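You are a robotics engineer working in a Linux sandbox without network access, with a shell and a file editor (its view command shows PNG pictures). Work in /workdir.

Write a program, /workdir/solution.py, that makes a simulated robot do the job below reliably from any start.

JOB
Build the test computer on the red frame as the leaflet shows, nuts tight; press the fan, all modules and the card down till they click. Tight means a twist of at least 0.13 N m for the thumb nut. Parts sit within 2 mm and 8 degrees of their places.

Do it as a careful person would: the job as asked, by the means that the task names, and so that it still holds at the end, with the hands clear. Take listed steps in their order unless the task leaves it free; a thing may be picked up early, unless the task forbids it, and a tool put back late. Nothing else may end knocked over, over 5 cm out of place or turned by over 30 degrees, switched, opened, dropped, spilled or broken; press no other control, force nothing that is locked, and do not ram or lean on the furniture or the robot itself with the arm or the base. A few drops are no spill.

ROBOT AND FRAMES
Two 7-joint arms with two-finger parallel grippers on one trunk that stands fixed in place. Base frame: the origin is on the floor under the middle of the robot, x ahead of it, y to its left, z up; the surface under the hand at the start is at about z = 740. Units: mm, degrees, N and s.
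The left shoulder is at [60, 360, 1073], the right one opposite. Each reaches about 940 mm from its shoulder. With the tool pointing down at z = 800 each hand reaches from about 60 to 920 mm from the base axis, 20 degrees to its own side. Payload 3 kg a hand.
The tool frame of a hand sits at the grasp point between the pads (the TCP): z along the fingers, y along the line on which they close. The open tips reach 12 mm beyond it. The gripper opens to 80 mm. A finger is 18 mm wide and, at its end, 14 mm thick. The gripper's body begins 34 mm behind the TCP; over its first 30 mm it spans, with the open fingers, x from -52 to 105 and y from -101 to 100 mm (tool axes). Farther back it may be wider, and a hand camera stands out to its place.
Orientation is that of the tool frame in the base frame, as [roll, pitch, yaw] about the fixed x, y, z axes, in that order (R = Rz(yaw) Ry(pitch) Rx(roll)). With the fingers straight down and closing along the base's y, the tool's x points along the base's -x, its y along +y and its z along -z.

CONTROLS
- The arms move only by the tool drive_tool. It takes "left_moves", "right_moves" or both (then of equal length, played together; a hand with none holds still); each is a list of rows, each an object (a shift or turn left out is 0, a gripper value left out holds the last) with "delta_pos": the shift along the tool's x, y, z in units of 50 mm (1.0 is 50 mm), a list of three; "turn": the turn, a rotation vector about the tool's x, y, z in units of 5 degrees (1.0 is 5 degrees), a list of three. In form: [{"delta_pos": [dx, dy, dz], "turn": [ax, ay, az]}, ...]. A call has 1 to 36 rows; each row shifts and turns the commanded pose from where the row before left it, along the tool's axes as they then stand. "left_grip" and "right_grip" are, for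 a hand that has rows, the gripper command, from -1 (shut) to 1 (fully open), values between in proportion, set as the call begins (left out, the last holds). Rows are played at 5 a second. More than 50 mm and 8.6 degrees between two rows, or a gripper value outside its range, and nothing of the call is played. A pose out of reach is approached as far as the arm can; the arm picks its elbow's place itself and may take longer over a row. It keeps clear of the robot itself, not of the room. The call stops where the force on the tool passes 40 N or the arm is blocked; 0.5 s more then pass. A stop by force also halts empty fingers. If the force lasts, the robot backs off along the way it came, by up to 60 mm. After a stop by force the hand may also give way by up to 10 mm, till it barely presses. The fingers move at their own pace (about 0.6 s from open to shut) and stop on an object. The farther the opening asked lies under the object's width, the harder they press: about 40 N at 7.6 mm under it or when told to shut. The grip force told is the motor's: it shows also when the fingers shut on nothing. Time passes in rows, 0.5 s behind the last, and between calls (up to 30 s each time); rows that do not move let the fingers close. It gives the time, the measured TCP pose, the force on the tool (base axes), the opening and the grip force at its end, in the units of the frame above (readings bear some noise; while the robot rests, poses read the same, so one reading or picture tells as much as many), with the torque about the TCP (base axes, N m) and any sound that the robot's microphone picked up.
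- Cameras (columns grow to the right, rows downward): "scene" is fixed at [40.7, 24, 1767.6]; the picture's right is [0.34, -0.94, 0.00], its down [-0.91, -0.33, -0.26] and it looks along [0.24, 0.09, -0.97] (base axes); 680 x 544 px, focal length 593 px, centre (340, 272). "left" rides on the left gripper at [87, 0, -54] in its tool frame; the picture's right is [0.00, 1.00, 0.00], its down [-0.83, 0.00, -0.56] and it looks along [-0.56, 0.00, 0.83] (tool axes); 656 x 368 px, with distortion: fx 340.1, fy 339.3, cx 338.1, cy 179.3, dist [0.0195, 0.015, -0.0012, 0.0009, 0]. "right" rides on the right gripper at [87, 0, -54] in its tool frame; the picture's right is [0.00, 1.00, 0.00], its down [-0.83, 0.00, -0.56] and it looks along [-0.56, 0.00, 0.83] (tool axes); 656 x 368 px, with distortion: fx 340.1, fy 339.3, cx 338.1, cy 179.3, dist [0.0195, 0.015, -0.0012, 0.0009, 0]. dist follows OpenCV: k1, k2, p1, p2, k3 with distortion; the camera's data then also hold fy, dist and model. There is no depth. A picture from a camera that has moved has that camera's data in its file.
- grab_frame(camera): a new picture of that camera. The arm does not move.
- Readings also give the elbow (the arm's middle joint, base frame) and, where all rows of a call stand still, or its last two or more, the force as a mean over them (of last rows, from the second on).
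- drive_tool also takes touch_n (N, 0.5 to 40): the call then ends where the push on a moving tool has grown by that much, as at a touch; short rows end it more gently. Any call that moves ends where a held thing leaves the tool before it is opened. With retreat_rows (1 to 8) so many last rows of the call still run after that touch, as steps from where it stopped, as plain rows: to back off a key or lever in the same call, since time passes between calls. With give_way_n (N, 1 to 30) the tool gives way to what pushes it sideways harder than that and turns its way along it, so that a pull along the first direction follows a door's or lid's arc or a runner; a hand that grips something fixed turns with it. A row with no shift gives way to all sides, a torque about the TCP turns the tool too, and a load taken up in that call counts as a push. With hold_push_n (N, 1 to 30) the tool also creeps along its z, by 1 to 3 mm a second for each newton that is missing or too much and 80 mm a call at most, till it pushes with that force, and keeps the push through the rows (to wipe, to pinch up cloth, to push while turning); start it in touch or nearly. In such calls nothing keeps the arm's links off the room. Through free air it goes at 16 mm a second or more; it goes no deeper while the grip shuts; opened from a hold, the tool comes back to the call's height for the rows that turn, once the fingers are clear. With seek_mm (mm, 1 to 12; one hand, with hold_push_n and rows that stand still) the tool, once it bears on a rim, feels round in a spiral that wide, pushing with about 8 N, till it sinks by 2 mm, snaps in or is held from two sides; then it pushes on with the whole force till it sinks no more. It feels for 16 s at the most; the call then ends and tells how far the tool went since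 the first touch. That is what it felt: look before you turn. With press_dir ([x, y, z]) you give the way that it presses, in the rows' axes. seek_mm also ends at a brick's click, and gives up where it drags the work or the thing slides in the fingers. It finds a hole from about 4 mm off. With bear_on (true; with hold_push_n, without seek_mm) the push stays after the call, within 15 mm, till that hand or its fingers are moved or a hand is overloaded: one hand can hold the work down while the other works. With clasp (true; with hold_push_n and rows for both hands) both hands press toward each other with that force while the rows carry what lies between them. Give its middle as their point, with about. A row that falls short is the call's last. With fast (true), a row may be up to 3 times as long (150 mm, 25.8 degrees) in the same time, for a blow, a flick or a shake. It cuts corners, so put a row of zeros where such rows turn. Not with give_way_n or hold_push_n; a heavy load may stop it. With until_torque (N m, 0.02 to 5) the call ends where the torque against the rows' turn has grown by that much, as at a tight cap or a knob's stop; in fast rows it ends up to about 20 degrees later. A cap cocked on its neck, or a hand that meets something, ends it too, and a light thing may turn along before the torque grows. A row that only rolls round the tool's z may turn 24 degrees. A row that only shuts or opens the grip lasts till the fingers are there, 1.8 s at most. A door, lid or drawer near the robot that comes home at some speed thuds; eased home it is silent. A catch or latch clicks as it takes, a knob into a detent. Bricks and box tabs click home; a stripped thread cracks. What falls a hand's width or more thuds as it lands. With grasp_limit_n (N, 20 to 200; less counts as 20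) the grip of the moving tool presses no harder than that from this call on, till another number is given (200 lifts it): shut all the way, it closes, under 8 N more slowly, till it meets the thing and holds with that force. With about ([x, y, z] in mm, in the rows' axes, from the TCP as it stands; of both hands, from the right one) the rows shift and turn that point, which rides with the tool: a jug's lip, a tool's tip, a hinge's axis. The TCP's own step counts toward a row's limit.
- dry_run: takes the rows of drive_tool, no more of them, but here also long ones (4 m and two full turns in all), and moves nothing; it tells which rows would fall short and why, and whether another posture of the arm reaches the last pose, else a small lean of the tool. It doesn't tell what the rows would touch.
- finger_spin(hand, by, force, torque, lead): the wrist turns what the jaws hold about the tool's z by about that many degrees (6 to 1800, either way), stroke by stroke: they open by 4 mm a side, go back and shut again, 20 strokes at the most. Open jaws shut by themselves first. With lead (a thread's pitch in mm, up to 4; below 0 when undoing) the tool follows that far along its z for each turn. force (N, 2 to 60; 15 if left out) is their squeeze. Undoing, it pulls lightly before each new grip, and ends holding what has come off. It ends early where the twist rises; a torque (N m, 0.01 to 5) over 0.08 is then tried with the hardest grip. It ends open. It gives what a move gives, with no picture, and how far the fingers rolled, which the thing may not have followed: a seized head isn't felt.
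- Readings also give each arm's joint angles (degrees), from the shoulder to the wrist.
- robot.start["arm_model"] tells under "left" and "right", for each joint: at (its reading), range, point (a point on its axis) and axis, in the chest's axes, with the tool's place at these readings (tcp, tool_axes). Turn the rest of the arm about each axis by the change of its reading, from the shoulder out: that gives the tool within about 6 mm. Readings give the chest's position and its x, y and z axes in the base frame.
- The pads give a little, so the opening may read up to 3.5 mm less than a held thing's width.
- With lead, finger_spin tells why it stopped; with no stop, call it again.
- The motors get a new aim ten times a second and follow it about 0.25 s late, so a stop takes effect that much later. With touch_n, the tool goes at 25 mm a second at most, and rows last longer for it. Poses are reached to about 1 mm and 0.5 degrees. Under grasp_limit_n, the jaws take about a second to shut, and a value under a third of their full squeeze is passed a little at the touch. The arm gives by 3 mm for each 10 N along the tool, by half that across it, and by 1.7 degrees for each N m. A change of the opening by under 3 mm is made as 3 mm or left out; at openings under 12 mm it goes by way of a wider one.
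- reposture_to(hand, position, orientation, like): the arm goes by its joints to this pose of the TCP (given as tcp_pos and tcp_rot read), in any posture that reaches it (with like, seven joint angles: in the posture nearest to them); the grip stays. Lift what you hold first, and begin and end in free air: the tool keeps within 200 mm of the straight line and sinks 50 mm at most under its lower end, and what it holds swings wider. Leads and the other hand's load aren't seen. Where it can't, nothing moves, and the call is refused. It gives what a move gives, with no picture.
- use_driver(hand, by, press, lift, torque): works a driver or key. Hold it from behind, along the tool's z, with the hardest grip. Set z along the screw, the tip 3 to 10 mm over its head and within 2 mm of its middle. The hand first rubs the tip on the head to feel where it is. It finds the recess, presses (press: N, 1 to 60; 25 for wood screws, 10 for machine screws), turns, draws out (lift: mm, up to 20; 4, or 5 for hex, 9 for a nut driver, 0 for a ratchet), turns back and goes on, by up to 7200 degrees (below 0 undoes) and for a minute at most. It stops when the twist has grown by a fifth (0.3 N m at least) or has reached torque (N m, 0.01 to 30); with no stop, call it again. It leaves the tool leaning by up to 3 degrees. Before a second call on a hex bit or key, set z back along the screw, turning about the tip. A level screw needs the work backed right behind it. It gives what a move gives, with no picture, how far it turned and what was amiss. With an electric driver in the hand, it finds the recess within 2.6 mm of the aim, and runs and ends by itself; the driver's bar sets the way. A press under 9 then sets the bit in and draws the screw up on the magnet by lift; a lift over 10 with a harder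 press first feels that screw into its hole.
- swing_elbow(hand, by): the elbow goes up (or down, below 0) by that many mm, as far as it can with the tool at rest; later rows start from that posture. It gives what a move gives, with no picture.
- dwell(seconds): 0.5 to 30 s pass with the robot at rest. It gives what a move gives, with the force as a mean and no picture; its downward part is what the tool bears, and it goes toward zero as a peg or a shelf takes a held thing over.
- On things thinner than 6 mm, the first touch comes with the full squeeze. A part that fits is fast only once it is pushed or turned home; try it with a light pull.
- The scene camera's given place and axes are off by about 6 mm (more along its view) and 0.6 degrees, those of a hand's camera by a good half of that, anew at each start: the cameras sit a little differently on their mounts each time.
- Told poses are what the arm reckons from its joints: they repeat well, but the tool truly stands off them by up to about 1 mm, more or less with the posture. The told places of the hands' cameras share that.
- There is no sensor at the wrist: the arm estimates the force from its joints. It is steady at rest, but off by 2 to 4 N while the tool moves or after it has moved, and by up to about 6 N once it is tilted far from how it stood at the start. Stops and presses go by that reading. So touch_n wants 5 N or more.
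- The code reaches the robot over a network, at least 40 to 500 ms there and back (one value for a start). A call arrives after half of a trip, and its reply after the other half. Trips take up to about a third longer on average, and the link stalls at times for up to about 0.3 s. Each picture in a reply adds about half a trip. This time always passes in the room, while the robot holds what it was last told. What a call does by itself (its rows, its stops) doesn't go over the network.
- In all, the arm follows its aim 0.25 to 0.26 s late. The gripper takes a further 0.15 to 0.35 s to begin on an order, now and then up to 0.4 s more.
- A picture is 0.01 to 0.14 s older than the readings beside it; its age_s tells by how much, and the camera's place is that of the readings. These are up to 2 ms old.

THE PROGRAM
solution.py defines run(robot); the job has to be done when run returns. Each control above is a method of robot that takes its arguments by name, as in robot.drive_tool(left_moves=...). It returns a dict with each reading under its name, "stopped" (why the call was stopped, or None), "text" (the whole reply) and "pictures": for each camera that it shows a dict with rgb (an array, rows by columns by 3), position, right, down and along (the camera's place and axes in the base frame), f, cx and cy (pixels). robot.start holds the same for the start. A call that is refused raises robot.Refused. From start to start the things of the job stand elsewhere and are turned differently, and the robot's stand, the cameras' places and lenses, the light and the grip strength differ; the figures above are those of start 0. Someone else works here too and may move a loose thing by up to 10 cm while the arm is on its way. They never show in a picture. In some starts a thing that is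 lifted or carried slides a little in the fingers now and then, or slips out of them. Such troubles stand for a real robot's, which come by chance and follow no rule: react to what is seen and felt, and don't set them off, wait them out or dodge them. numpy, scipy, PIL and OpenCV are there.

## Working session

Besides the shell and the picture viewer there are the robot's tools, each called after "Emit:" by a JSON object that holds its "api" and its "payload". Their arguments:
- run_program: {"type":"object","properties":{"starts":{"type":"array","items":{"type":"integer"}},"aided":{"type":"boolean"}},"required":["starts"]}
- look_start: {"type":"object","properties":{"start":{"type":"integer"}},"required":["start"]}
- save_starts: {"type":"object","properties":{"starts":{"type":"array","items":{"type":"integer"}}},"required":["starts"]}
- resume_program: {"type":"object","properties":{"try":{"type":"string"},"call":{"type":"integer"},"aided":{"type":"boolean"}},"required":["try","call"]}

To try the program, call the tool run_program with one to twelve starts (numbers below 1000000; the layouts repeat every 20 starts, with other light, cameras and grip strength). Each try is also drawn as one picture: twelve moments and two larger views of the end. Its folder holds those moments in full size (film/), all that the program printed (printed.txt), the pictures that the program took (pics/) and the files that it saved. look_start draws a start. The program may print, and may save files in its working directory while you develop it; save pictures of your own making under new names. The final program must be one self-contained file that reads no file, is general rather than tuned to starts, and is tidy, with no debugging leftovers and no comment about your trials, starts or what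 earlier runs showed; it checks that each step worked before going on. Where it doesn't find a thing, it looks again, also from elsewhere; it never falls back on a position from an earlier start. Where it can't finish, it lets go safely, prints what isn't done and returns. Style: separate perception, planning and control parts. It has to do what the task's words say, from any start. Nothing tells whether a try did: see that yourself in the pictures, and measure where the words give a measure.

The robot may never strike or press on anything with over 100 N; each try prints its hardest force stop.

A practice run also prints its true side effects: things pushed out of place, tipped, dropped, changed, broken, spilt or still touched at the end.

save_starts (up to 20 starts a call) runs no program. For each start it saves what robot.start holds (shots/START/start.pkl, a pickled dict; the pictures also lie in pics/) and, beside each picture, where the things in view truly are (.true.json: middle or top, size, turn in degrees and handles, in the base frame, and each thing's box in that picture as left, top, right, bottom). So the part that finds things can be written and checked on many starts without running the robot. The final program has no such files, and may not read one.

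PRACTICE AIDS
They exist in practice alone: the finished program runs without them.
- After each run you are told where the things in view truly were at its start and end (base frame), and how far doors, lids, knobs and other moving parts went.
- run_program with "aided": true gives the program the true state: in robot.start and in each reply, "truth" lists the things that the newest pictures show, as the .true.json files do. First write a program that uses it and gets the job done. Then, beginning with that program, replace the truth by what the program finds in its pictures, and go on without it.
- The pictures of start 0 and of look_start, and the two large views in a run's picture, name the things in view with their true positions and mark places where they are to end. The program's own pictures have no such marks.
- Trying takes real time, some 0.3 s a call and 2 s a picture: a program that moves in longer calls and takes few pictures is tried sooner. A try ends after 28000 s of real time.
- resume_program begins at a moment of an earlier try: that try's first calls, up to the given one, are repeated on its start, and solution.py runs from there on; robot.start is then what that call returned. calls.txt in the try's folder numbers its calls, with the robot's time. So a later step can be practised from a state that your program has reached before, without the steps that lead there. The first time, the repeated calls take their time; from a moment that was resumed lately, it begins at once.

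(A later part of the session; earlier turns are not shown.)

Emit:
{"api": "run_program", "payload": {"starts": [300,301,302,303,304,305,306,307,311,315,317,309], "aided": true}}

```text
start 300: the program ran to its end; ended at 1634 s after 743 calls; force stops 0; side effects: none; picture: runs/053_start300/film.png
truly, at the start (base frame, mm): nylon spacer middle [277.0, 190.0, 754.0], turned -158.0 degrees; nylon spacer middle [220.0, 426.0, 746.0], turned -26.0 degrees; nylon spacer middle [230.0, 196.0, 746.0], turned 102.0 degrees; nylon spacer middle [331.0, 3.0, 754.0], turned 88.0 degrees; blue main board middle [443.0, 469.0, 772.0], turned 82.0 degrees; processor middle [291.0, 460.0, 757.0], turned -85.0 degrees; alloy heat sink middle [281.0, 353.0, 763.0], turned -19.0 degrees; test drive middle [466.0, -132.0, 783.0], turned -90.0 degrees; clock cell middle [416.0, -175.0, 758.0], turned 0.0 degrees; thumb nut middle [243.0, 474.0, 755.0], turned 38.0 degrees; thumb nut middle [242.0, -154.0, 755.0], turned 40.0 degrees; thumb nut middle [305.0, 79.0, 755.0], turned 171.0 degrees; thumb nut middle [225.0, -4.0, 747.0], turned -32.0 degrees; cooler fan middle [351.0, -208.0, 754.0], turned 4.0 degrees; green memory module middle [461.0, -30.0, 764.0], turned 0.0 degrees; green memory module middle [461.0, -76.0, 764.0], turned 0.0 degrees
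truly, at the end (base frame, mm): nylon spacer middle [502.0, 256.0, 764.0], turned -159.0 degrees; nylon spacer middle [346.0, 256.0, 764.0], turned -26.0 degrees; nylon spacer middle [346.0, 101.0, 764.0], turned 99.0 degrees; blue main board middle [424.0, 179.0, 785.0], turned -90.0 degrees; alloy heat sink middle [417.0, 189.0, 794.0], turned -90.0 degrees; test drive middle [424.0, 48.0, 793.0], turned -90.0 degrees; clock cell middle [380.0, 203.0, 782.0], turned -90.0 degrees; thumb nut middle [346.0, 256.0, 779.0], turned 37.0 degrees; thumb nut middle [346.0, 100.0, 779.0], turned 6.0 degrees; thumb nut middle [502.0, 256.0, 779.0], turned -139.0 degrees; thumb nut middle [502.0, 100.0, 779.0], turned -65.0 degrees; cooler fan middle [417.0, 189.0, 810.0], turned 0.0 degrees; green memory module middle [468.0, 179.0, 788.0], turned -90.0 degrees; green memory module middle [488.0, 178.0, 788.0], turned -90.0 degrees; power module middle [382.0, 127.0, 793.0], turned -90.0 degrees; network card middle [352.0, 194.0, 799.0], turned -90.0 degrees

start 301: the program ran to its end; ended at 1744 s after 778 calls; force stops 0; side effects: none; picture: runs/053_start301/film.png
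truly, at the start (base frame, mm): nylon spacer middle [394.0, 246.0, 754.0], turned -163.0 degrees; nylon spacer middle [372.0, 93.0, 746.0], turned -54.0 degrees; nylon spacer middle [449.0, -282.0, 754.0], turned 64.0 degrees; nylon spacer middle [459.0, 179.0, 754.0], turned -111.0 degrees; blue main board middle [661.0, 294.0, 768.0], turned 105.0 degrees; processor middle [441.0, 260.0, 757.0], turned -85.0 degrees; alloy heat sink middle [375.0, 175.0, 762.0], turned 49.0 degrees; test drive middle [616.0, -332.0, 783.0], turned -90.0 degrees; clock cell middle [566.0, -375.0, 758.0], turned 0.0 degrees; thumb nut middle [711.0, 6.0, 747.0], turned -82.0 degrees; thumb nut middle [414.0, -390.0, 755.0], turned 141.0 degrees; thumb nut middle [410.0, -348.0, 755.0], turned 36.0 degrees; thumb nut middle [370.0, -7.0, 749.0], turned 85.0 degrees; cooler fan middle [471.0, -366.0, 755.0], turned -86.0 degrees; green memory module middle [611.0, -230.0, 764.0], turned 0.0 degrees; green memory module middle [611.0, -276.0, 764.0], turned 0.0 degrees
truly, at the end (base frame, mm): nylon spacer middle [493.0, -101.0, 764.0], turned -157.0 degrees; nylon spacer middle [489.0, 55.0, 764.0], turned -35.0 degrees; nylon spacer middle [645.0, 59.0, 764.0], turned -112.0 degrees; blue main board middle [569.0, -22.0, 785.0], turned -88.0 degrees; alloy heat sink middle [562.0, -12.0, 794.0], turned 92.0 degrees; test drive middle [573.0, -151.0, 793.0], turned -88.0 degrees; clock cell middle [524.0, 2.0, 781.0], turned -87.0 degrees; thumb nut middle [645.0, 59.0, 779.0], turned -85.0 degrees; thumb nut middle [489.0, 55.0, 779.0], turned 142.0 degrees; thumb nut middle [494.0, -101.0, 779.0], turned -113.0 degrees; cooler fan middle [562.0, -12.0, 810.0], turned -88.0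 degrees; green memory module middle [613.0, -20.0, 789.0], turned -88.0 degrees; green memory module middle [633.0, -19.0, 788.0], turned -88.0 degrees; power module middle [529.0, -75.0, 793.0], turned -88.0 degrees; network card middle [497.0, -9.0, 799.0], turned -88.0 degrees; yellow duster middle [585.0, -614.0, 762.0], its own corners [[638.0, -559.0, 741.0], [683.0, -644.0, 743.0], [553.0, -582.0, 792.0], [533.0, -539.0, 741.0]], 20% lying open

start 302: the program ran to its end; ended at 354 s after 206 calls; force stops 0; side effects: none; picture: runs/053_start302/film.png
truly, at the start (base frame, mm): nylon spacer middle [394.0, 205.0, 754.0], turned 81.0 degrees; nylon spacer middle [294.0, -103.0, 754.0], turned -37.0 degrees; nylon spacer middle [295.0, 268.0, 754.0], turned 69.0 degrees; nylon spacer middle [610.0, -4.0, 746.0], turned -109.0 degrees; blue main board middle [588.0, 384.0, 766.0], turned 0.0 degrees; processor middle [341.0, 360.0, 757.0], turned -85.0 degrees; alloy heat sink middle [346.0, 272.0, 763.0], turned -93.0 degrees; test drive middle [516.0, -232.0, 783.0], turned -90.0 degrees; clock cell middle [466.0, -275.0, 758.0], turned 0.0 degrees; thumb nut middle [272.0, -160.0, 749.0], turned -91.0 degrees; thumb nut middle [354.0, 181.0, 755.0], turned -28.0 degrees; thumb nut middle [471.0, -313.0, 747.0], turned 83.0 degrees; thumb nut middle [328.0, 26.0, 755.0], turned 53.0 degrees; cooler fan middle [400.0, -279.0, 755.0], turned 19.0 degrees; green memory module middle [511.0, -130.0, 764.0], turned 0.0 degrees; green memory module middle [511.0, -176.0, 764.0], turned 0.0 degrees
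truly, at the end (base frame, mm): nylon spacer middle [554.0, 156.0, 764.0], turned 66.0 degrees; nylon spacer middle [398.0, 156.0, 764.0], turned -21.0 degrees; nylon spacer middle [398.0, -1.0, 764.0], turned 63.0 degrees; nylon spacer middle [554.0, -1.0, 764.0], turned -107.0 degrees; blue main board middle [588.0, 384.0, 766.0], turned 0.0 degrees; processor middle [341.0, 360.0, 757.0], turned -85.0 degrees; alloy heat sink middle [346.0, 272.0, 763.0], turned -93.0 degrees; test drive middle [516.0, -232.0, 783.0], turned -90.0 degrees; clock cell middle [466.0, -275.0, 758.0], turned 0.0 degrees; thumb nut middle [272.0, -160.0, 749.0], turned -91.0 degrees; thumb nut middle [354.0, 181.0, 755.0], turned -28.0 degrees; thumb nut middle [471.0, -313.0, 747.0], turned 83.0 degrees; thumb nut middle [328.0, 26.0, 755.0], turned 53.0 degrees; cooler fan middle [400.0, -279.0, 755.0], turned 19.0 degrees; green memory module middle [511.0, -130.0, 764.0], turned 0.0 degrees; green memory module middle [511.0, -176.0, 764.0], turned 0.0 degrees
Stopped: no board is in sight and within reach. Not put in: board, thumb nut, thumb nut, thumb nut, thumb nut, processor, clock cell, heat sink, fan, memory module, memory module, drive, card, power module.

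start 303: the program ran to its end; ended at 2250 s after 915 calls; force stops 3, the hardest at 43 N; side effects: none; picture: runs/053_start303/film.png
truly, at the start (base frame, mm): nylon spacer middle [220.0, 68.0, 746.0], turned 138.0 degrees; nylon spacer middle [221.0, 123.0, 746.0], turned 34.0 degrees; nylon spacer middle [306.0, -51.0, 754.0], turned -63.0 degrees; nylon spacer middle [300.0, 284.0, 754.0], turned -137.0 degrees; blue main board middle [410.0, 450.0, 766.0], turned 31.0 degrees; processor middle [291.0, 410.0, 757.0], turned -85.0 degrees; alloy heat sink middle [231.0, 320.0, 763.0], turned -177.0 degrees; test drive middle [466.0, -182.0, 783.0], turned -90.0 degrees; clock cell middle [416.0, -225.0, 758.0], turned 0.0 degrees; thumb nut middle [335.0, 280.0, 755.0], turned 51.0 degrees; thumb nut middle [221.0, -253.0, 747.0], turned 47.0 degrees; thumb nut middle [293.0, 215.0, 755.0], turned 44.0 degrees; cooler fan middle [342.0, -230.0, 755.0], turned -105.0 degrees; green memory module middle [461.0, -80.0, 764.0], turned 0.0 degrees; green memory module middle [461.0, -126.0, 764.0], turned 0.0 degrees; power module middle [273.0, -138.0, 768.0], turned -90.0 degrees
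truly, at the end (base frame, mm): nylon spacer middle [500.0, 208.0, 764.0], turned 135.0 degrees; nylon spacer middle [343.0, 205.0, 764.0], turned -134.0 degrees; blue main board middle [423.0, 128.0, 785.0], turned -89.0 degrees; alloy heat sink middle [417.0, 138.0, 794.0], turned 91.0 degrees; test drive middle [426.0, -1.0, 793.0], turned -89.0 degrees; clock cell middle [379.0, 152.0, 781.0], turned -89.0 degrees; thumb nut middle [500.0, 208.0, 779.0], turned 34.0 degrees; thumb nut middle [347.0, 49.0, 779.0], turned 51.0 degrees; thumb nut middle [503.0, 52.0, 779.0], turned 38.0 degrees; thumb nut middle [344.0, 205.0, 779.0], turned 79.0 degrees; cooler fan middle [417.0, 138.0, 810.0], turned -89.0 degrees; green memory module middle [467.0, 129.0, 789.0], turned -89.0 degrees; green memory module middle [487.0, 130.0, 789.0], turned -89.0 degrees; power module middle [382.0, 75.0, 793.0], turned -89.0 degrees; network card middle [351.0, 142.0, 799.0], turned -89.0 degrees; yellow duster middle [435.0, -464.0, 762.0], its own corners [[488.0, -408.0, 741.0], [533.0, -494.0, 743.0], [403.0, -432.0, 792.0], [383.0, -389.0, 741.0]], 20% lying open

start 304: the program ran to its end; ended at 1829 s after 941 calls; force stops 2, the hardest at 40 N; side effects: none; picture: runs/053_start304/film.png
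truly, at the start (base frame, mm): nylon spacer middle [447.0, 410.0, 754.0], turned 28.0 degrees; nylon spacer middle [459.0, 128.0, 754.0], turned -168.0 degrees; nylon spacer middle [430.0, 157.0, 754.0], turned -119.0 degrees; nylon spacer middle [693.0, 283.0, 754.0], turned -137.0 degrees; blue main board middle [696.0, 480.0, 765.0], turned 89.0 degrees; processor middle [441.0, 460.0, 757.0], turned -85.0 degrees; alloy heat sink middle [375.0, 374.0, 762.0], turned -23.0 degrees; test drive middle [616.0, -132.0, 783.0], turned -90.0 degrees; clock cell middle [566.0, -175.0, 758.0], turned 0.0 degrees; thumb nut middle [583.0, 382.0, 757.0], turned 26.0 degrees; thumb nut middle [448.0, 37.0, 755.0], turned 167.0 degrees; thumb nut middle [708.0, 55.0, 747.0], turned -75.0 degrees; thumb nut middle [373.0, 90.0, 747.0], turned 67.0 degrees; cooler fan middle [512.0, -214.0, 753.0], turned 14.0 degrees; green memory module middle [611.0, -30.0, 764.0], turned 0.0 degrees; green memory module middle [611.0, -76.0, 764.0], turned 0.0 degrees
truly, at the end (base frame, mm): nylon spacer middle [493.0, 102.0, 764.0], turned 84.0 degrees; blue main board middle [570.0, 181.0, 785.0], turned -89.0 degrees; alloy heat sink middle [563.0, 191.0, 794.0], turned -88.0 degrees; test drive middle [572.0, 51.0, 793.0], turned -89.0 degrees; clock cell middle [525.0, 205.0, 782.0], turned -88.0 degrees; thumb nut middle [493.0, 101.0, 779.0], turned 84.0 degrees; thumb nut middle [649.0, 105.0, 779.0], turned 159.0 degrees; thumb nut middle [490.0, 257.0, 779.0], turned 57.0 degrees; cooler fan middle [563.0, 191.0, 810.0], turned 2.0 degrees; green memory module middle [614.0, 182.0, 789.0], turned -89.0 degrees; green memory module middle [634.0, 182.0, 789.0], turned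 -89.0 degrees; power module middle [529.0, 128.0, 793.0], turned -89.0 degrees; network card middle [497.0, 194.0, 799.0], turned -89.0 degrees; yellow duster middle [585.0, -414.0, 762.0], its own corners [[638.0, -358.0, 741.0], [683.0, -444.0, 743.0], [553.0, -382.0, 792.0], [533.0, -339.0, 741.0]], 20% lying open

start 305: the program ran to its end; ended at 3136 s after 897 calls; force stops 1, the hardest at 40 N; side effects: none; picture: runs/053_start305/film.png
truly, at the start (base frame, mm): nylon spacer middle [399.0, 122.0, 754.0], turned -44.0 degrees; nylon spacer middle [338.0, 243.0, 754.0], turned 6.0 degrees; nylon spacer middle [353.0, 191.0, 754.0], turned -54.0 degrees; nylon spacer middle [339.0, -88.0, 754.0], turned 141.0 degrees; blue main board middle [483.0, 388.0, 772.0], turned -14.0 degrees; processor middle [391.0, 410.0, 758.0], turned -85.0 degrees; alloy heat sink middle [325.0, 81.0, 762.0], turned 28.0 degrees; test drive middle [566.0, -182.0, 783.0], turned -90.0 degrees; clock cell middle [516.0, -225.0, 758.0], turned 0.0 degrees; thumb nut middle [352.0, -212.0, 755.0], turned 94.0 degrees; thumb nut middle [398.0, -26.0, 755.0], turned 109.0 degrees; thumb nut middle [486.0, -161.0, 755.0], turned 164.0 degrees; thumb nut middle [323.0, -245.0, 749.0], turned -94.0 degrees; cooler fan middle [406.0, -214.0, 755.0], turned 97.0 degrees; green memory module middle [561.0, -80.0, 764.0], turned 0.0 degrees; green memory module middle [561.0, -126.0, 764.0], turned 0.0 degrees
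truly, at the end (base frame, mm): nylon spacer middle [602.0, 209.0, 764.0], turned -39.0 degrees; nylon spacer middle [446.0, 211.0, 764.0], turned -8.0 degrees; nylon spacer middle [445.0, 55.0, 764.0], turned 147.0 degrees; blue main board middle [524.0, 133.0, 785.0], turned -90.0 degrees; processor middle [523.0, 228.0, 770.0], turned -163.0 degrees; alloy heat sink middle [321.0, 88.0, 761.0], turned 35.0 degrees; test drive middle [569.0, -173.0, 783.0], turned -90.0 degrees; clock cell middle [519.0, -215.0, 758.0], turned 0.0 degrees; thumb nut middle [446.0, 211.0, 779.0], turned 88.0 degrees; thumb nut middle [602.0, 210.0, 779.0], turned 123.0 degrees; thumb nut middle [601.0, 54.0, 779.0], turned 153.0 degrees; thumb nut middle [445.0, 55.0, 779.0], turned 9.0 degrees; cooler fan middle [409.0, -205.0, 755.0], turned 97.0 degrees; green memory module middle [564.0, -70.0, 764.0], turned 0.0 degrees; green memory module middle [564.0, -116.0, 764.0], turned 0.0 degrees; power module middle [376.0, -128.0, 768.0], turned -90.0 degrees
Stopped: a part stays caught in the board. Not put in: processor, clock cell, heat sink, fan, memory module, memory module, drive, card, power module.

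start 306: the program ran to its end; ended at 1481 s after 742 calls; force stops 0; side effects: none; picture: runs/053_start306/film.png
truly, at the start (base frame, mm): nylon spacer middle [422.0, 153.0, 754.0], turned 45.0 degrees; nylon spacer middle [450.0, 383.0, 746.0], turned -5.0 degrees; nylon spacer middle [322.0, 216.0, 746.0], turned -70.0 degrees; nylon spacer middle [401.0, -111.0, 754.0], turned 40.0 degrees; blue main board middle [549.0, 252.0, 770.0], turned -90.0 degrees; processor middle [391.0, 310.0, 757.0], turned -85.0 degrees; alloy heat sink middle [355.0, 85.0, 763.0], turned 25.0 degrees; test drive middle [566.0, -282.0, 783.0], turned -90.0 degrees; clock cell middle [516.0, -325.0, 758.0], turned 0.0 degrees; thumb nut middle [322.0, -294.0, 749.0], turned -103.0 degrees; thumb nut middle [323.0, -48.0, 747.0], turned -51.0 degrees; thumb nut middle [381.0, 168.0, 755.0], turned 143.0 degrees; thumb nut middle [352.0, -135.0, 755.0], turned -147.0 degrees; cooler fan middle [637.0, -345.0, 757.0], turned -5.0 degrees; green memory module middle [561.0, -180.0, 764.0], turned 0.0 degrees; green memory module middle [561.0, -226.0, 764.0], turned 0.0 degrees
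truly, at the end (base frame, mm): blue main board middle [524.0, 28.0, 785.0], turned -90.0 degrees; alloy heat sink middle [519.0, 39.0, 794.0], turned 90.0 degrees; test drive middle [525.0, -102.0, 793.0], turned -90.0 degrees; clock cell middle [481.0, 51.0, 782.0], turned -89.0 degrees; thumb nut middle [447.0, -50.0, 779.0], turned -82.0 degrees; thumb nut middle [447.0, 106.0, 779.0], turned -79.0 degrees; thumb nut middle [603.0, 106.0, 779.0], turned 172.0 degrees; thumb nut middle [603.0, -50.0, 779.0], turned 174.0 degrees; cooler fan middle [519.0, 39.0, 810.0], turned 0.0 degrees; green memory module middle [568.0, 28.0, 789.0], turned -90.0 degrees; green memory module middle [588.0, 28.0, 788.0], turned -90.0 degrees; network card middle [452.0, 43.0, 799.0], turned -90.0 degrees; yellow duster middle [535.0, -564.0, 762.0], its own corners [[588.0, -509.0, 741.0], [633.0, -594.0, 743.0], [503.0, -532.0, 792.0], [483.0, -489.0, 741.0]], 20% lying open

start 307: the program ran to its end; ended at 2174 s after 941 calls; force stops 1, the hardest at 40 N; side effects: none; picture: runs/053_start307/film.png
truly, at the start (base frame, mm): nylon spacer middle [340.0, -105.0, 754.0], turned 21.0 degrees; nylon spacer middle [261.0, -132.0, 754.0], turned 140.0 degrees; nylon spacer middle [222.0, -123.0, 746.0], turned 2.0 degrees; nylon spacer middle [268.0, 163.0, 754.0], turned -91.0 degrees; blue main board middle [425.0, 366.0, 769.0], turned -93.0 degrees; processor middle [291.0, 360.0, 757.0], turned -85.0 degrees; alloy heat sink middle [283.0, 245.0, 763.0], turned 2.0 degrees; test drive middle [466.0, -232.0, 783.0], turned -90.0 degrees; thumb nut middle [566.0, -20.0, 749.0], turned 102.0 degrees; thumb nut middle [224.0, 32.0, 747.0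], turned -38.0 degrees; thumb nut middle [248.0, -257.0, 755.0], turned -95.0 degrees; thumb nut middle [561.0, -313.0, 747.0], turned 158.0 degrees; cooler fan middle [321.0, -266.0, 755.0], turned -86.0 degrees; green memory module middle [461.0, -130.0, 764.0], turned 0.0 degrees; green memory module middle [461.0, -176.0, 764.0], turned 0.0 degrees; power module middle [273.0, -188.0, 768.0], turned -90.0 degrees
truly, at the end (base frame, mm): nylon spacer middle [345.0, 153.0, 764.0], turned 128.0 degrees; nylon spacer middle [501.0, 153.0, 764.0], turned -88.0 degrees; blue main board middle [423.0, 75.0, 785.0], turned -90.0 degrees; alloy heat sink middle [417.0, 85.0, 794.0], turned -90.0 degrees; test drive middle [424.0, -54.0, 793.0], turned -90.0 degrees; thumb nut middle [345.0, 153.0, 779.0], turned 82.0 degrees; thumb nut middle [501.0, 154.0, 779.0], turned -33.0 degrees; thumb nut middle [502.0, -2.0, 779.0], turned -108.0 degrees; thumb nut middle [346.0, -3.0, 779.0], turned -51.0 degrees; cooler fan middle [417.0, 85.0, 810.0], turned -89.0 degrees; green memory module middle [467.0, 75.0, 789.0], turned -90.0 degrees; green memory module middle [487.0, 75.0, 789.0], turned -90.0 degrees; network card middle [351.0, 89.0, 799.0], turned -90.0 degrees; yellow duster middle [435.0, -514.0, 762.0], its own corners [[488.0, -458.0, 741.0], [533.0, -544.0, 743.0], [403.0, -482.0, 792.0], [383.0, -439.0, 741.0]], 20% lying open; tube cap middle [611.0, -578.0, 747.0], turned -90.0 degrees; bottle cap middle [611.0, -505.0, 755.0], turned -90.0 degrees

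start 311: the program ran to its end; ended at 1589 s after 829 calls; force stops 0; side effects: none; picture: runs/053_start311/film.png
truly, at the start (base frame, mm): nylon spacer middle [354.0, 184.0, 754.0], turned -78.0 degrees; nylon spacer middle [448.0, 304.0, 754.0], turned 39.0 degrees; nylon spacer middle [482.0, 303.0, 754.0], turned -16.0 degrees; nylon spacer middle [287.0, -23.0, 754.0], turned 52.0 degrees; blue main board middle [494.0, 444.0, 770.0], turned -178.0 degrees; processor middle [341.0, 460.0, 757.0], turned -85.0 degrees; alloy heat sink middle [295.0, 103.0, 763.0], turned -140.0 degrees; test drive middle [516.0, -132.0, 783.0], turned -90.0 degrees; clock cell middle [466.0, -175.0, 758.0], turned 0.0 degrees; thumb nut middle [268.0, -210.0, 749.0], turned -57.0 degrees; thumb nut middle [409.0, -115.0, 755.0], turned -177.0 degrees; thumb nut middle [296.0, 16.0, 755.0], turned -173.0 degrees; thumb nut middle [402.0, -2.0, 755.0], turned 159.0 degrees; cooler fan middle [352.0, -214.0, 753.0], turned -71.0 degrees; green memory module middle [511.0, -30.0, 764.0], turned 0.0 degrees; green memory module middle [511.0, -76.0, 764.0], turned 0.0 degrees
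truly, at the end (base frame, mm): nylon spacer middle [395.0, 258.0, 764.0], turned 32.0 degrees; nylon spacer middle [550.0, 258.0, 764.0], turned -31.0 degrees; blue main board middle [473.0, 180.0, 785.0], turned -90.0 degrees; alloy heat sink middle [467.0, 190.0, 794.0], turned -90.0 degrees; test drive middle [473.0, 50.0, 793.0], turned -90.0 degrees; clock cell middle [429.0, 205.0, 782.0], turned -90.0 degrees; thumb nut middle [395.0, 102.0, 779.0], turned 70.0 degrees; thumb nut middle [551.0, 102.0, 779.0], turned 131.0 degrees; thumb nut middle [395.0, 258.0, 779.0], turned 161.0 degrees; thumb nut middle [551.0, 258.0, 779.0], turned 133.0 degrees; cooler fan middle [467.0, 190.0, 810.0], turned -90.0 degrees; green memory module middle [517.0, 180.0, 789.0], turned -90.0 degrees; green memory module middle [537.0, 180.0, 788.0], turned -90.0 degrees; power module middle [431.0, 128.0, 793.0], turned -90.0 degrees; network card middle [401.0, 195.0, 799.0], turned -90.0 degrees; yellow duster middle [485.0, -414.0, 762.0], its own corners [[538.0, -358.0, 741.0], [583.0, -444.0, 743.0], [453.0, -382.0, 792.0], [433.0, -339.0, 741.0]], 20% lying open

start 315: the program ran to its end; ended at 1635 s after 767 calls; force stops 1, the hardest at 40 N; side effects: none; picture: runs/053_start315/film.png
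truly, at the start (base frame, mm): nylon spacer middle [251.0, 31.0, 754.0], turned -163.0 degrees; nylon spacer middle [573.0, 131.0, 746.0], turned 30.0 degrees; nylon spacer middle [311.0, 101.0, 754.0], turned -114.0 degrees; nylon spacer middle [242.0, 392.0, 754.0], turned 137.0 degrees; blue main board middle [501.0, 437.0, 769.0], turned -170.0 degrees; processor middle [291.0, 410.0, 757.0], turned -85.0 degrees; alloy heat sink middle [281.0, 305.0, 763.0], turned -102.0 degrees; test drive middle [466.0, -182.0, 783.0], turned -90.0 degrees; clock cell middle [416.0, -225.0, 758.0], turned 0.0 degrees; thumb nut middle [217.0, -171.0, 747.0], turned 105.0 degrees; thumb nut middle [392.0, -156.0, 755.0], turned -88.0 degrees; thumb nut middle [222.0, -240.0, 747.0], turned -111.0 degrees; thumb nut middle [245.0, -70.0, 755.0], turned 146.0 degrees; cooler fan middle [333.0, -214.0, 755.0], turned 61.0 degrees; green memory module middle [461.0, -80.0, 764.0], turned 0.0 degrees; green memory module middle [461.0, -126.0, 764.0], turned 0.0 degrees
truly, at the end (base frame, mm): nylon spacer middle [341.0, 203.0, 764.0], turned -153.0 degrees; nylon spacer middle [497.0, 206.0, 764.0], turned 21.0 degrees; blue main board middle [421.0, 126.0, 785.0], turned -89.0 degrees; alloy heat sink middle [415.0, 135.0, 794.0], turned -89.0 degrees; test drive middle [424.0, -4.0, 793.0], turned -89.0 degrees; clock cell middle [376.0, 150.0, 781.0], turned -90.0 degrees; thumb nut middle [344.0, 47.0, 779.0], turned 81.0 degrees; thumb nut middle [342.0, 203.0, 779.0], turned -126.0 degrees; thumb nut middle [498.0, 205.0, 779.0], turned 151.0 degrees; cooler fan middle [415.0, 135.0, 810.0], turned 91.0 degrees; green memory module middle [465.0, 127.0, 789.0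], turned -89.0 degrees; green memory module middle [485.0, 127.0, 788.0], turned -89.0 degrees; power module middle [380.0, 73.0, 793.0], turned -89.0 degrees; network card middle [348.0, 139.0, 799.0], turned -89.0 degrees; yellow duster middle [435.0, -464.0, 762.0], its own corners [[488.0, -408.0, 741.0], [533.0, -494.0, 743.0], [403.0, -432.0, 792.0], [383.0, -389.0, 741.0]], 20% lying open; tube cap middle [611.0, -528.0, 747.0], turned -90.0 degrees

start 317: the program ran to its end; ended at 1735 s after 815 calls; force stops 1, the hardest at 40 N; side effects: none; picture: runs/053_start317/film.png
truly, at the start (base frame, mm): nylon spacer middle [355.0, 412.0, 746.0], turned 43.0 degrees; nylon spacer middle [336.0, 230.0, 754.0], turned 112.0 degrees; nylon spacer middle [327.0, -215.0, 754.0], turned 41.0 degrees; nylon spacer middle [542.0, 11.0, 754.0], turned 146.0 degrees; blue main board middle [449.0, 302.0, 770.0], turned -90.0 degrees; processor middle [291.0, 360.0, 757.0], turned -85.0 degrees; alloy heat sink middle [264.0, 260.0, 763.0], turned -81.0 degrees; test drive middle [466.0, -232.0, 783.0], turned -90.0 degrees; clock cell middle [416.0, -275.0, 758.0], turned 0.0 degrees; thumb nut middle [223.0, -9.0, 747.0], turned -118.0 degrees; thumb nut middle [320.0, -126.0, 755.0], turned -23.0 degrees; thumb nut middle [263.0, 84.0, 755.0], turned -151.0 degrees; cooler fan middle [275.0, -316.0, 753.0], turned 144.0 degrees; green memory module middle [461.0, -130.0, 764.0], turned 0.0 degrees; green memory module middle [461.0, -176.0, 764.0], turned 0.0 degrees; power module middle [273.0, -188.0, 768.0], turned -90.0 degrees
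truly, at the end (base frame, mm): nylon spacer middle [346.0, 153.0, 764.0], turned 31.0 degrees; nylon spacer middle [348.0, -3.0, 764.0], turned 44.0 degrees; blue main board middle [425.0, 76.0, 785.0], turned -89.0 degrees; alloy heat sink middle [420.0, 87.0, 794.0], turned -89.0 degrees; test drive middle [427.0, -54.0, 793.0], turned -89.0 degrees; clock cell middle [381.0, 100.0, 781.0], turned -88.0 degrees; thumb nut middle [346.0, 153.0, 779.0], turned -138.0 degrees; thumb nut middle [348.0, -3.0, 779.0], turned -48.0 degrees; thumb nut middle [504.0, -1.0, 779.0], turned 148.0 degrees; thumb nut middle [502.0, 155.0, 779.0], turned -141.0 degrees; cooler fan middle [420.0, 87.0, 810.0], turned -179.0 degrees; green memory module middle [469.0, 77.0, 789.0], turned -89.0 degrees; green memory module middle [489.0, 77.0, 789.0], turned -89.0 degrees; power module middle [384.0, 23.0, 793.0], turned -89.0 degrees; network card middle [353.0, 90.0, 799.0], turned -89.0 degrees; yellow duster middle [435.0, -514.0, 762.0], its own corners [[488.0, -458.0, 741.0], [533.0, -544.0, 743.0], [403.0, -482.0, 792.0], [383.0, -439.0, 741.0]], 20% lying open

start 309: the program ran to its end; ended at 1935 s after 809 calls; force stops 2, the hardest at 40 N; side effects: none; picture: runs/053_start309/film.png
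truly, at the start (base frame, mm): nylon spacer middle [488.0, 124.0, 754.0], turned 25.0 degrees; nylon spacer middle [503.0, 179.0, 754.0], turned -178.0 degrees; nylon spacer middle [421.0, -20.0, 746.0], turned 38.0 degrees; nylon spacer middle [428.0, 66.0, 746.0], turned 126.0 degrees; blue main board middle [705.0, 448.0, 765.0], turned 94.0 degrees; processor middle [491.0, 410.0, 757.0], turned -85.0 degrees; alloy heat sink middle [565.0, 411.0, 763.0], turned -104.0 degrees; test drive middle [666.0, -182.0, 783.0], turned -90.0 degrees; clock cell middle [616.0, -225.0, 758.0], turned 0.0 degrees; thumb nut middle [421.0, 174.0, 749.0], turned -134.0 degrees; thumb nut middle [535.0, 255.0, 755.0], turned -24.0 degrees; thumb nut middle [493.0, 252.0, 755.0], turned 62.0 degrees; thumb nut middle [505.0, -241.0, 755.0], turned -83.0 degrees; cooler fan middle [429.0, -250.0, 754.0], turned -13.0 degrees; green memory module middle [661.0, -80.0, 764.0], turned 0.0 degrees; green memory module middle [661.0, -126.0, 764.0], turned 0.0 degrees
truly, at the end (base frame, mm): nylon spacer middle [544.0, 204.0, 764.0], turned 47.0 degrees; nylon spacer middle [544.0, 48.0, 764.0], turned -18.0 degrees; blue main board middle [621.0, 125.0, 785.0], turned -90.0 degrees; alloy heat sink middle [616.0, 135.0, 794.0], turned -90.0 degrees; test drive middle [622.0, -5.0, 793.0], turned -90.0 degrees; thumb nut middle [543.0, 48.0, 779.0], turned -177.0 degrees; thumb nut middle [543.0, 204.0, 779.0], turned -100.0 degrees; cooler fan middle [616.0, 135.0, 810.0], turned 0.0 degrees; green memory module middle [665.0, 125.0, 789.0], turned -90.0 degrees; green memory module middle [685.0, 125.0, 790.0], turned -90.0 degrees; power module middle [579.0, 73.0, 793.0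], turned -90.0 degrees; network card middle [549.0, 141.0, 800.0], turned -90.0 degrees; yellow duster middle [635.0, -465.0, 762.0], its own corners [[688.0, -409.0, 741.0], [733.0, -494.0, 743.0], [603.0, -432.0, 792.0], [583.0, -389.0, 741.0]], 20% lying open
```

```bash
cd /workdir; for k in 300 301 303 304 306 307 309 311 315 317; do echo "## $k $(grep END runs/053_start$k/log.txt)"; grep -E "TROUBLE|Trace|Error|REFUSED|thud|pop|crack|left the tool" runs/053_start$k/log.txt | cut -c1-120 | head -12; done; echo; grep -A30 "step 4" runs/053_start302/log.txt | cut -c1-200 | head -8; echo; grep -A60 "step 9" runs/053_start305/log.txt | cut -c1-170 | head -50
```

```text
## 300  743 1634  END real 3174
  79  196   TROUBLE Trouble the left hand was stopped on its way
  81  198   TROUBLE Trouble the left hand was stopped on its way
  83  200   TROUBLE Trouble the left hand was stopped on its way
  85  201   TROUBLE Trouble the left hand was stopped on its way
## 301  778 1744  END real 3233
 253  663   ! drive_tool ['stopped in row 6 (right hand): the held thing left the tool; the commanded pose is now the me
 253  663   TROUBLE Lost the thumb nut is no longer in the hand
 668 1555   REFUSED reposture_to it found no way there; nothing moved [-42. -28.  -2. 153.  -1.  55. -43.] [ 69.  53.   
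 670 1560   REFUSED reposture_to it found no way there; nothing moved [ 65. -17.  -1. 144.  -1.  52.   1.] [ 69.  53.   
 672 1564   REFUSED reposture_to it found no way there; nothing moved [-39. -17.  -5. 144.  -2.  52.   1.] [ 69.  53.   
 675 1569   REFUSED reposture_to it found no way there; nothing moved [ 66. -17.  -1. 144.  -1.  52.   1.] [ 69.  53.   
 687 1588   REFUSED reposture_to it found no way there; nothing moved [ 38.  59.  50.  71. -58.  98.  -5.] [  47.   11. 
## 303  915 2250  END real 4972
  26   83   TROUBLE Lost the spacer is not where it was seen
 305  828   REFUSED reposture_to it found no way there; nothing moved [ 156.   52. -108.  168.   48.   73.  -38.] [ 58. 
## 304  941 1829  END real 3607
 128  226   TROUBLE Trouble no board is in sight and within reach
 348  771   ! drive_tool ['stopped in row 3 (left hand): the held thing left the tool; the commanded pose is now the mea
 348  771   TROUBLE Lost the thumb nut is no longer in the hand
 519 1114   TROUBLE Lost the heat sink does not sit in its seat
 666 1369   ! drive_tool ['stopped in row 5 (left hand): the held thing left the tool; the commanded pose is now the mea
 666 1369   TROUBLE Lost the memory module is no longer in the hand
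 680 1395   ! drive_tool ['stopped in row 6 (left hand): the held thing left the tool; the commanded pose is now the mea
 680 1395   TROUBLE Lost the memory module is no longer in the hand
 842 1661   REFUSED reposture_to it found no way there; nothing moved [ 70.  45.  -2.  77. -26.  89. -10.] [  18.   10. 
 844 1668   ! reposture_to ['heard: thud', 'stopped (left hand): the held thing left the tool; the commanded pose is now
 844 1668   TROUBLE Lost the card is no longer in the hand
## 306  742 1481  END real 2729
## 307  941 2174  END real 4862
  97  218   TROUBLE Trouble the right hand was stopped on its way
 346  923   REFUSED reposture_to it found no way there; nothing moved [ 39.   7.  -5. 142.  25.  72.  17.] [ 11. -20.  4
 348  925   REFUSED reposture_to it found no way there; nothing moved [ 53. -17.  -2. 145.  -1.  52.   0.] [ 11. -20.  4
 350  927   REFUSED reposture_to it found no way there; nothing moved [ 50. -17.  -4. 144.  -1.  52.   1.] [ 11. -20.  4
 353  930   REFUSED reposture_to it found no way there; nothing moved [ 53. -17.  -1. 144.  -0.  52.   0.] [ 11. -20.  4
 357  939   TROUBLE Trouble the right hand was stopped on its way
## 309  809 1934  END real 3637
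## 311  829 1589  END real 3082
## 315  767 1635  END real 3205
 249  585   TROUBLE Trouble the right hand was stopped on its way
 260  622   REFUSED reposture_to it found no way there; nothing moved [ 145.   68. -102.  166.   62.   92.  -28.] [ 67. 
 262  624   REFUSED reposture_to it found no way there; nothing moved [112.  61. -95. 141.  54.  90. -35.] [ 56. -17.  -
 263  624   REFUSED reposture_to it found no way there; nothing moved [112.  61. -95. 141.  54.  90. -35.] [ 25. -17.  -
 297  763   TROUBLE Trouble the right hand was stopped on its way
 367 1009   TROUBLE Lost the processor was missed by the fingers
 418 1102   REFUSED reposture_to it found no way there; nothing moved [-15. -12.  28. 169. -52.  -0.  66.] [  50.   34. 
## 317  815 1735  END real 3259
 391  973   TROUBLE Lost the processor was missed by the fingers
 511 1188   ! reposture_to ['heard: thud', 'stopped (right hand): the held thing left the tool; the commanded pose is no
 511 1188   TROUBLE Lost the fan is no longer in the hand
 519 1208   TROUBLE Lost the fan is not where it was seen

 118  215  === step 4 board real 478
 126  225   stock - [] +  n 18
 126  225   TROUBLE Trouble no board is in sight and within reach
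 132  234   stock - [] +  n 18
 132  234   TROUBLE Trouble no board is in sight and within reach
 138  244   stock - [] +  n 18
 138  244   TROUBLE Trouble no board is in sight and within reach
 144  255   stock - [] +  n 18

 342  947  === step 9 processor real 1728
 342  947   take processor [390.6 410.1 757.3] t0 left cost 2.1 lean 0 open 51  
 347  960   reloc processor 0.04 [-0.2 -2.8 -0.   0.   0.  -0. ] t0 TRUE[ 130.6 -185.3   12.8] t2 y-163.0
 347  960   TROUBLE Lost the processor is not where it was seen
 353  968   stock - [] + processor(516,231 t19 s58) n 18
 353  968   take processor [516.4 231.  778.9] t19 left cost 14.2 lean 11 open 51 rest 
 356  995   reloc processor 0.57 [  4.1  -9.1  -8.6 -14.6   5.8  -0.1] t3 TRUE[ 0.2 -0.6 -0.4] t2 y-163.0
 356  995   take processor [520.8 222.6 770.4] t3 left cost 13.2 lean 3 open 51 rest 
 360 1010   reloc processor 0.63 [-0.  -0.6  0.6 -4.9  0.7 -1. ] t1 TRUE[ 0.2 -0.1 -1. ] t2 y-163.0
 362 1013   reloc processor 0.65 [ 0.1 -0.3 -0.5 -1.7  0.   0. ] t2 TRUE[ 0.1  0.1 -0.5] t2 y-163.0
 368 1021   closed gap 36.3 [-0.7 -0.3 -1.9] F [ 0.3 -0.9  0.5]
 439 1378   ! drive_tool ['stopped in row 3 (left hand): the held thing left the tool; the commanded pose is now the measured one']
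 444 1387   TROUBLE Trouble a part stays caught in the board
 444 1387   take processor [520.9 221.9 770.5] t2 left cost 16.2 lean 9 open 51 rest 
 448 1425   reloc processor 0.49 [ 1.3  4.1 -0.4  1.6  1.2 -0.2] t2 TRUE[-0.2  0.1 -0.1] t2 y-163.0
 450 1428   reloc processor 0.46 [ 0.   0.1 -0.  -0.2 -0.9 -0.5] t1 TRUE[-0.2  0.  -0.1] t2 y-163.0
 453 1433   closed gap 36.3 [-0.3  0.1 -0.3] F [1.3 0.9 1. ]
 509 1697   ! drive_tool ['stopped in row 1 (left hand): the held thing left the tool; the commanded pose is now the measured one']
 514 1705   TROUBLE Trouble a part stays caught in the board
 514 1705   take processor [522.2 226.  770.1] t1 right cost 18.7 lean 8 open 51 rest 
 519 1747   reloc processor 0.59 [-2.1 -0.6 -0.   0.2  0.2  0.7] t1 TRUE[-0.1 -0.4 -0.1] t2 y-162.0
 521 1750   reloc processor 0.51 [ 0.  -0.   0.1 -0.3 -0.6 -0.3] t1 TRUE[-0.1 -0.3 -0.3] t2 y-162.0
 523 1754   closed gap 36.3 [-0.3  0.1 -0. ] F [-2.4 -1.4 -0.8]
 528 1761   TROUBLE Trouble a part stays caught in the board
 528 1761   take processor [520.1 225.3 770.3] t1 left cost 21.6 lean 23 open 51 rest 
 533 1800   reloc processor 0.57 [-0.4 -0.4  0.2 -1.  -0.5  0.4] t2 TRUE[ 0.4  0.  -0.5] t2 y-162.0
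 535 1803   reloc processor 0.45 [ 0.  -0.2 -0.1 -0.1 -0.   0.2] t2 TRUE[ 0.3  0.2 -0.4] t2 y-162.0
 540 1810   closed gap 36.3 [-0.1  0.8 -1.5] F [1.4 0.9 1.9]
 576 1953   ! drive_tool ['stopped in row 1 (left hand): the held thing left the tool; the commanded pose is now the measured one']
 581 1962   TROUBLE Trouble a part stays caught in the board
 581 1962   take processor [519.7 224.8 770.4] t2 right cost 22.9 lean 2 open 51 rest 
 586 2002   reloc processor 0.65 [ 3.3  0.2  0.8 -0.2  0.4 -1.1] t2 TRUE[-0.   1.  -1.2] t2 y-163.0
 588 2004   reloc processor 0.66 [-0.   0.2 -0.5 -0.8 -0.3  0.3] t3 TRUE[ 0.   0.7 -0.7] t2 y-163.0
 591 2010   closed gap 36.3 [-0.1  0.1 -2.4] F [-1.5 -1.5 -1.5]
 596 2017   TROUBLE Trouble a part stays caught in the board
 596 2017   take processor [523.  225.3 770.7] t3 right cost 25.7 lean 10 open 51 rest 
 600 2054   reloc processor 0.69 [-0.3  0.7 -0.6  3.5  0.1 -0.5] t0 TRUE[-0.7  0.1 -0.1] t2 y-163.0
 602 2056   reloc processor 0.47 [ 0.  -0.1  0.1  0.   0.1 -0. ] t0 TRUE[-0.7  0.2 -0.2] t2 y-163.0
 605 2061   closed gap 36.3 [-0.1  0.6 -0.3] F [-0.4 -1.   0. ]
 610 2068   TROUBLE Trouble a part stays caught in the board
 610 2068   take processor [522.7 225.8 770.2] t0 left cost 27.2 lean 37 open 51 rest 
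 615 2107   reloc processor 0.66 [-0.6  0.  -0.  -2.5 -1.1  0.3] t2 TRUE[-0.1  0.1 -0.2] t2 y-163.0
 617 2110   reloc processor 0.59 [-0.1  0.1  0.3  0.6 -0.5 -0.1] t2 TRUE[ 0.  -0.  -0.5] t2 y-163.0
 620 2116   closed gap 36.3 [ 0.1  0.1 -3.8] F [-0.2  1.4  2. ]
 649 2214   ! drive_tool ['stopped in row 3 (left hand): the force on the tool passed its limit at 40 N (the readings are from after the stop); the commanded']
 664 2236   SEEK 0.00 0.08 [0. 0. 0. 0. 0. 0.]
 664 2236   held 0.00 [ 0. -0.  0.  0.  0. -0.] [11.3 -0.  18.8]  
 664 2236   TROUBLE Lost the processor is no longer in the hand
 668 2241   stock - [] + processor(523,227 t3 s45) n 18
 675 2256   stock - ['processor'] + processor(523,227 t0 s55) n 18
```

```bash
cd /workdir; . dev/seg.sh; type seg | tail -5; seg 300 70 92 200; echo; seg 307 90 100 200; echo; seg 307 340 362 200; echo; seg 315 243 266 200; echo; seg 315 290 300 200
```

```text
seg is a function
seg () 
{ 
    awk -v a=$2 -v b=$3 '$1>=a && $1<=b' $(ls -d runs/*_start$1 | tail -1)/log.txt | sed -E 's/^ *([0-9]+) +[0-9]+ +/\1 /; s/; the commanded pose is now.*//' | cut -c1-${4:-170}
}
70 base frame 0.78 [-0.1  0.1  0.2  0.1] total [ 0.6 -0.5 -0.  -0. ]
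70 sits True 0.69 [ 0.1 -0.4  0.4] t0.7 TRUE[-0.5 -1.1  0.7] t0 y103.0
70 === step 2 spacer real 335
70 take spacer [220.4 426.9 745.8] t0 left cost 16.3 lean 29 open 18 rest 
74 reloc spacer 0.70 [ 0.5 -0.4  0.   0.   0.   0. ] t0 TRUE[-0.9 -0.4  0.2] t0 y-26.0
76 reloc spacer 0.88 [0.  0.1 0.  0.  0.  0. ] t0 TRUE[-0.9 -0.5  0.2] t0 y-26.0
78 closed gap 10.5 [ 0.4 -0.  -0.3] F [-1.7  2.7  1.8]
79 ! drive_tool ["left hand out of reach, approached as far as the arm can: row 5 (row 5: the arm would meet the robot's body; short by 4.0 mm and 0"]
79 TROUBLE Trouble the left hand was stopped on its way
80 held 0.52 [-0.1  0.  -0.1  0.   0.2  0. ] [-2.6  0.  13.5]  
81 ! drive_tool ['left hand out of reach, approached as far as the arm can: row 1 (row 1: joint 4 at its end (1 is at the shoulder); short by 38.0 m']
81 TROUBLE Trouble the left hand was stopped on its way
82 held 0.52 [ 0.   0.  -0.  -0.   0.1 -0. ] [-2.6  0.  13.5]  
83 ! drive_tool ['left hand out of reach, approached as far as the arm can: row 1 (row 1: joint 4 at its end (1 is at the shoulder); short by 30.0 m']
83 TROUBLE Trouble the left hand was stopped on its way
84 held 0.53 [ 0.  -0.  -0.1 -0.   0.1 -0. ] [-2.5  0.  13.4]  
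85 ! drive_tool ['left hand out of reach, approached as far as the arm can: row 1 (row 1: joint 4 at its end (1 is at the shoulder); short by 34.0 m']
85 TROUBLE Trouble the left hand was stopped on its way
86 held 0.52 [ 0.1  0.  -0.   0.   0.   0. ] [-2.5  0.1 13.4]  
90 held 0.66 [ 0.1 -0.  -0.  -0.  -0.2 -0. ] [-2.4  0.  13.4]  
90 base frame 0.65 [ 0.4 -0.3 -0.3 -0.2] total [ 1.  -0.7 -0.3 -0.2]
92 held 0.63 [ 0.1 -0.  -0.1 -0.   0.  -0. ] [-2.3  0.  13.3]  
92 base frame 0.77 [-0.6  0.2  0.1  0. ] total [ 0.4 -0.5 -0.3 -0.2]

92 base frame 0.74 [-0.1  0.3 -0.2 -0. ] total [ 0.3 -0.3 -0.1  0.1]
92 sits True 0.75 [-0.3 -0.   0.5] t0.3 TRUE[0.4 0.  0.1] t0 y127.0
92 === step 3 spacer real 478
92 take spacer [ 221.6 -123.   745.8] t0 right cost 3.2 lean 7 open 25  
96 reloc spacer 0.75 [ 0.2 -0.2 -0.   0.   0.   0. ] t0 TRUE[0.2 0.2 0.2] t0 y2.0
97 ! drive_tool ['right hand out of reach, approached as far as the arm can: row 1 (row 1: joint 7 at its end (1 is at the shoulder); short by 28.0 ']
97 TROUBLE Trouble the right hand was stopped on its way
97 take spacer [ 221.8 -123.2  745.8] t0 right cost 5.6 lean 7 open 25  

340 held 0.51 [-0.3  0.1 -0.3 -0.   0.2  0. ] [ 1.9  0.1 13.1]  
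342 touch_down 1 left -11.4 (-65.8 -114.0|-0.0 -105.2 -0.48)  -> left -20.0 (-65.7 -114.0|-0.0 -105.2 -0.48) F[1.8 3.1 2.3] gap 18.5
344 take nut [ 286.3 -116.2  757.8] t89 right cost 14.3 lean 29 open 33 rest 
346 REFUSED reposture_to it found no way there; nothing moved [ 39.   7.  -5. 142.  25.  72.  17.] [ 11. -20.  43. 171. -62.  12. 115.] [269. -97. 883.]
348 REFUSED reposture_to it found no way there; nothing moved [ 53. -17.  -2. 145.  -1.  52.   0.] [ 11. -20.  43. 171. -62.  12. 115.] [269. -97. 883.]
350 REFUSED reposture_to it found no way there; nothing moved [ 50. -17.  -4. 144.  -1.  52.   1.] [ 11. -20.  43. 171. -62.  12. 115.] [269. -97. 883.]
353 REFUSED reposture_to it found no way there; nothing moved [ 53. -17.  -1. 144.  -0.  52.   0.] [ 11. -20.  43. 171. -62.  12. 115.] [269. -97. 883.]
357 ! drive_tool ["right hand out of reach, approached as far as the arm can: row 1 (row 1: the arm would meet the robot's body; short by 38.0 mm and"]
357 TROUBLE Trouble the right hand was stopped on its way
357 take nut [ 286.3 -116.2  757.8] t89 left cost 17.6 lean 29 open 33 rest 
361 reloc nut 0.66 [ 2.1  3.  -0.  -0.   0.  -0.5] t89 TRUE[ 0.6  0.3 -0.8] t90 y90.0

245 base board 0.75 [-0.5 -0.7 -0.1 -0.4] total [-3.6  1.   0.7  0.4]
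245 sits True 0.64 [0.7 0.1 0.5] t0.5 TRUE[ 1.  -0.1  0.5] t0 y-102.0
245 === step 7 thumb nut real 1067
245 take nut [ 216.7 -172.4  746.7] t0 right cost 9.7 lean 14 open 33  
249 ! drive_tool ['right hand out of reach, approached as far as the arm can: row 3 (row 3: joint 4 at its end (1 is at the shoulder); short by 23.0 ']
249 TROUBLE Trouble the right hand was stopped on its way
249 take nut [ 221.6 -241.4  746.7] t0 right cost 10.2 lean 22 open 33  
253 reloc nut 0.77 [ 1.1  1.4 -0.   0.   0.   0. ] t0 TRUE[-0.7  0.1  0.3] t0 y-111.0
255 reloc nut 0.67 [ 0.1  0.  -0.   0.   0.   0. ] t0 TRUE[-0.8  0.   0.3] t0 y-111.0
257 closed gap 18.3 [ 0.2 -0.4  0.9] F [ 1.7 -1.3  1. ]
260 REFUSED reposture_to it found no way there; nothing moved [ 145.   68. -102.  166.   62.   92.  -28.] [ 67. -17.  -4. 144.  -1.  52.   1.] [ 255.   23. 1023.]
262 REFUSED reposture_to it found no way there; nothing moved [112.  61. -95. 141.  54.  90. -35.] [ 56. -17.  -4. 144.  -1.  52.   1.] [ 323.  -20. 1023.]
263 REFUSED reposture_to it found no way there; nothing moved [112.  61. -95. 141.  54.  90. -35.] [ 25. -17.  -4. 144.  -1.  52.   1.] [ 459. -200. 1023.]

291 ! finger_spin ['fingers rolled: 635.0', 'strokes: 6', 'stopped: the twist at the wrist rose to the torque asked for']
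294 base board 0.56 [-0.7 -0.2  0.4  0.3] total [-3.4  0.1  1.2  0.6]
294 sits True 0.72 [ 0.5  0.1 -0.1] t0.2 TRUE[ 0.2  0.2 -0.8] t0 y-126.0
294 === step 8 thumb nut real 1362
294 take nut [ 216.7 -172.4  746.7] t0 right cost 5.9 lean 14 open 33  
297 ! drive_tool ['right hand out of reach, approached as far as the arm can: row 3 (row 3: joint 4 at its end (1 is at the shoulder); short by 23.0 ']
297 TROUBLE Trouble the right hand was stopped on its way
297 take nut [ 216.7 -172.4  746.7] t0 right cost 11.2 lean 14 open 33  
```

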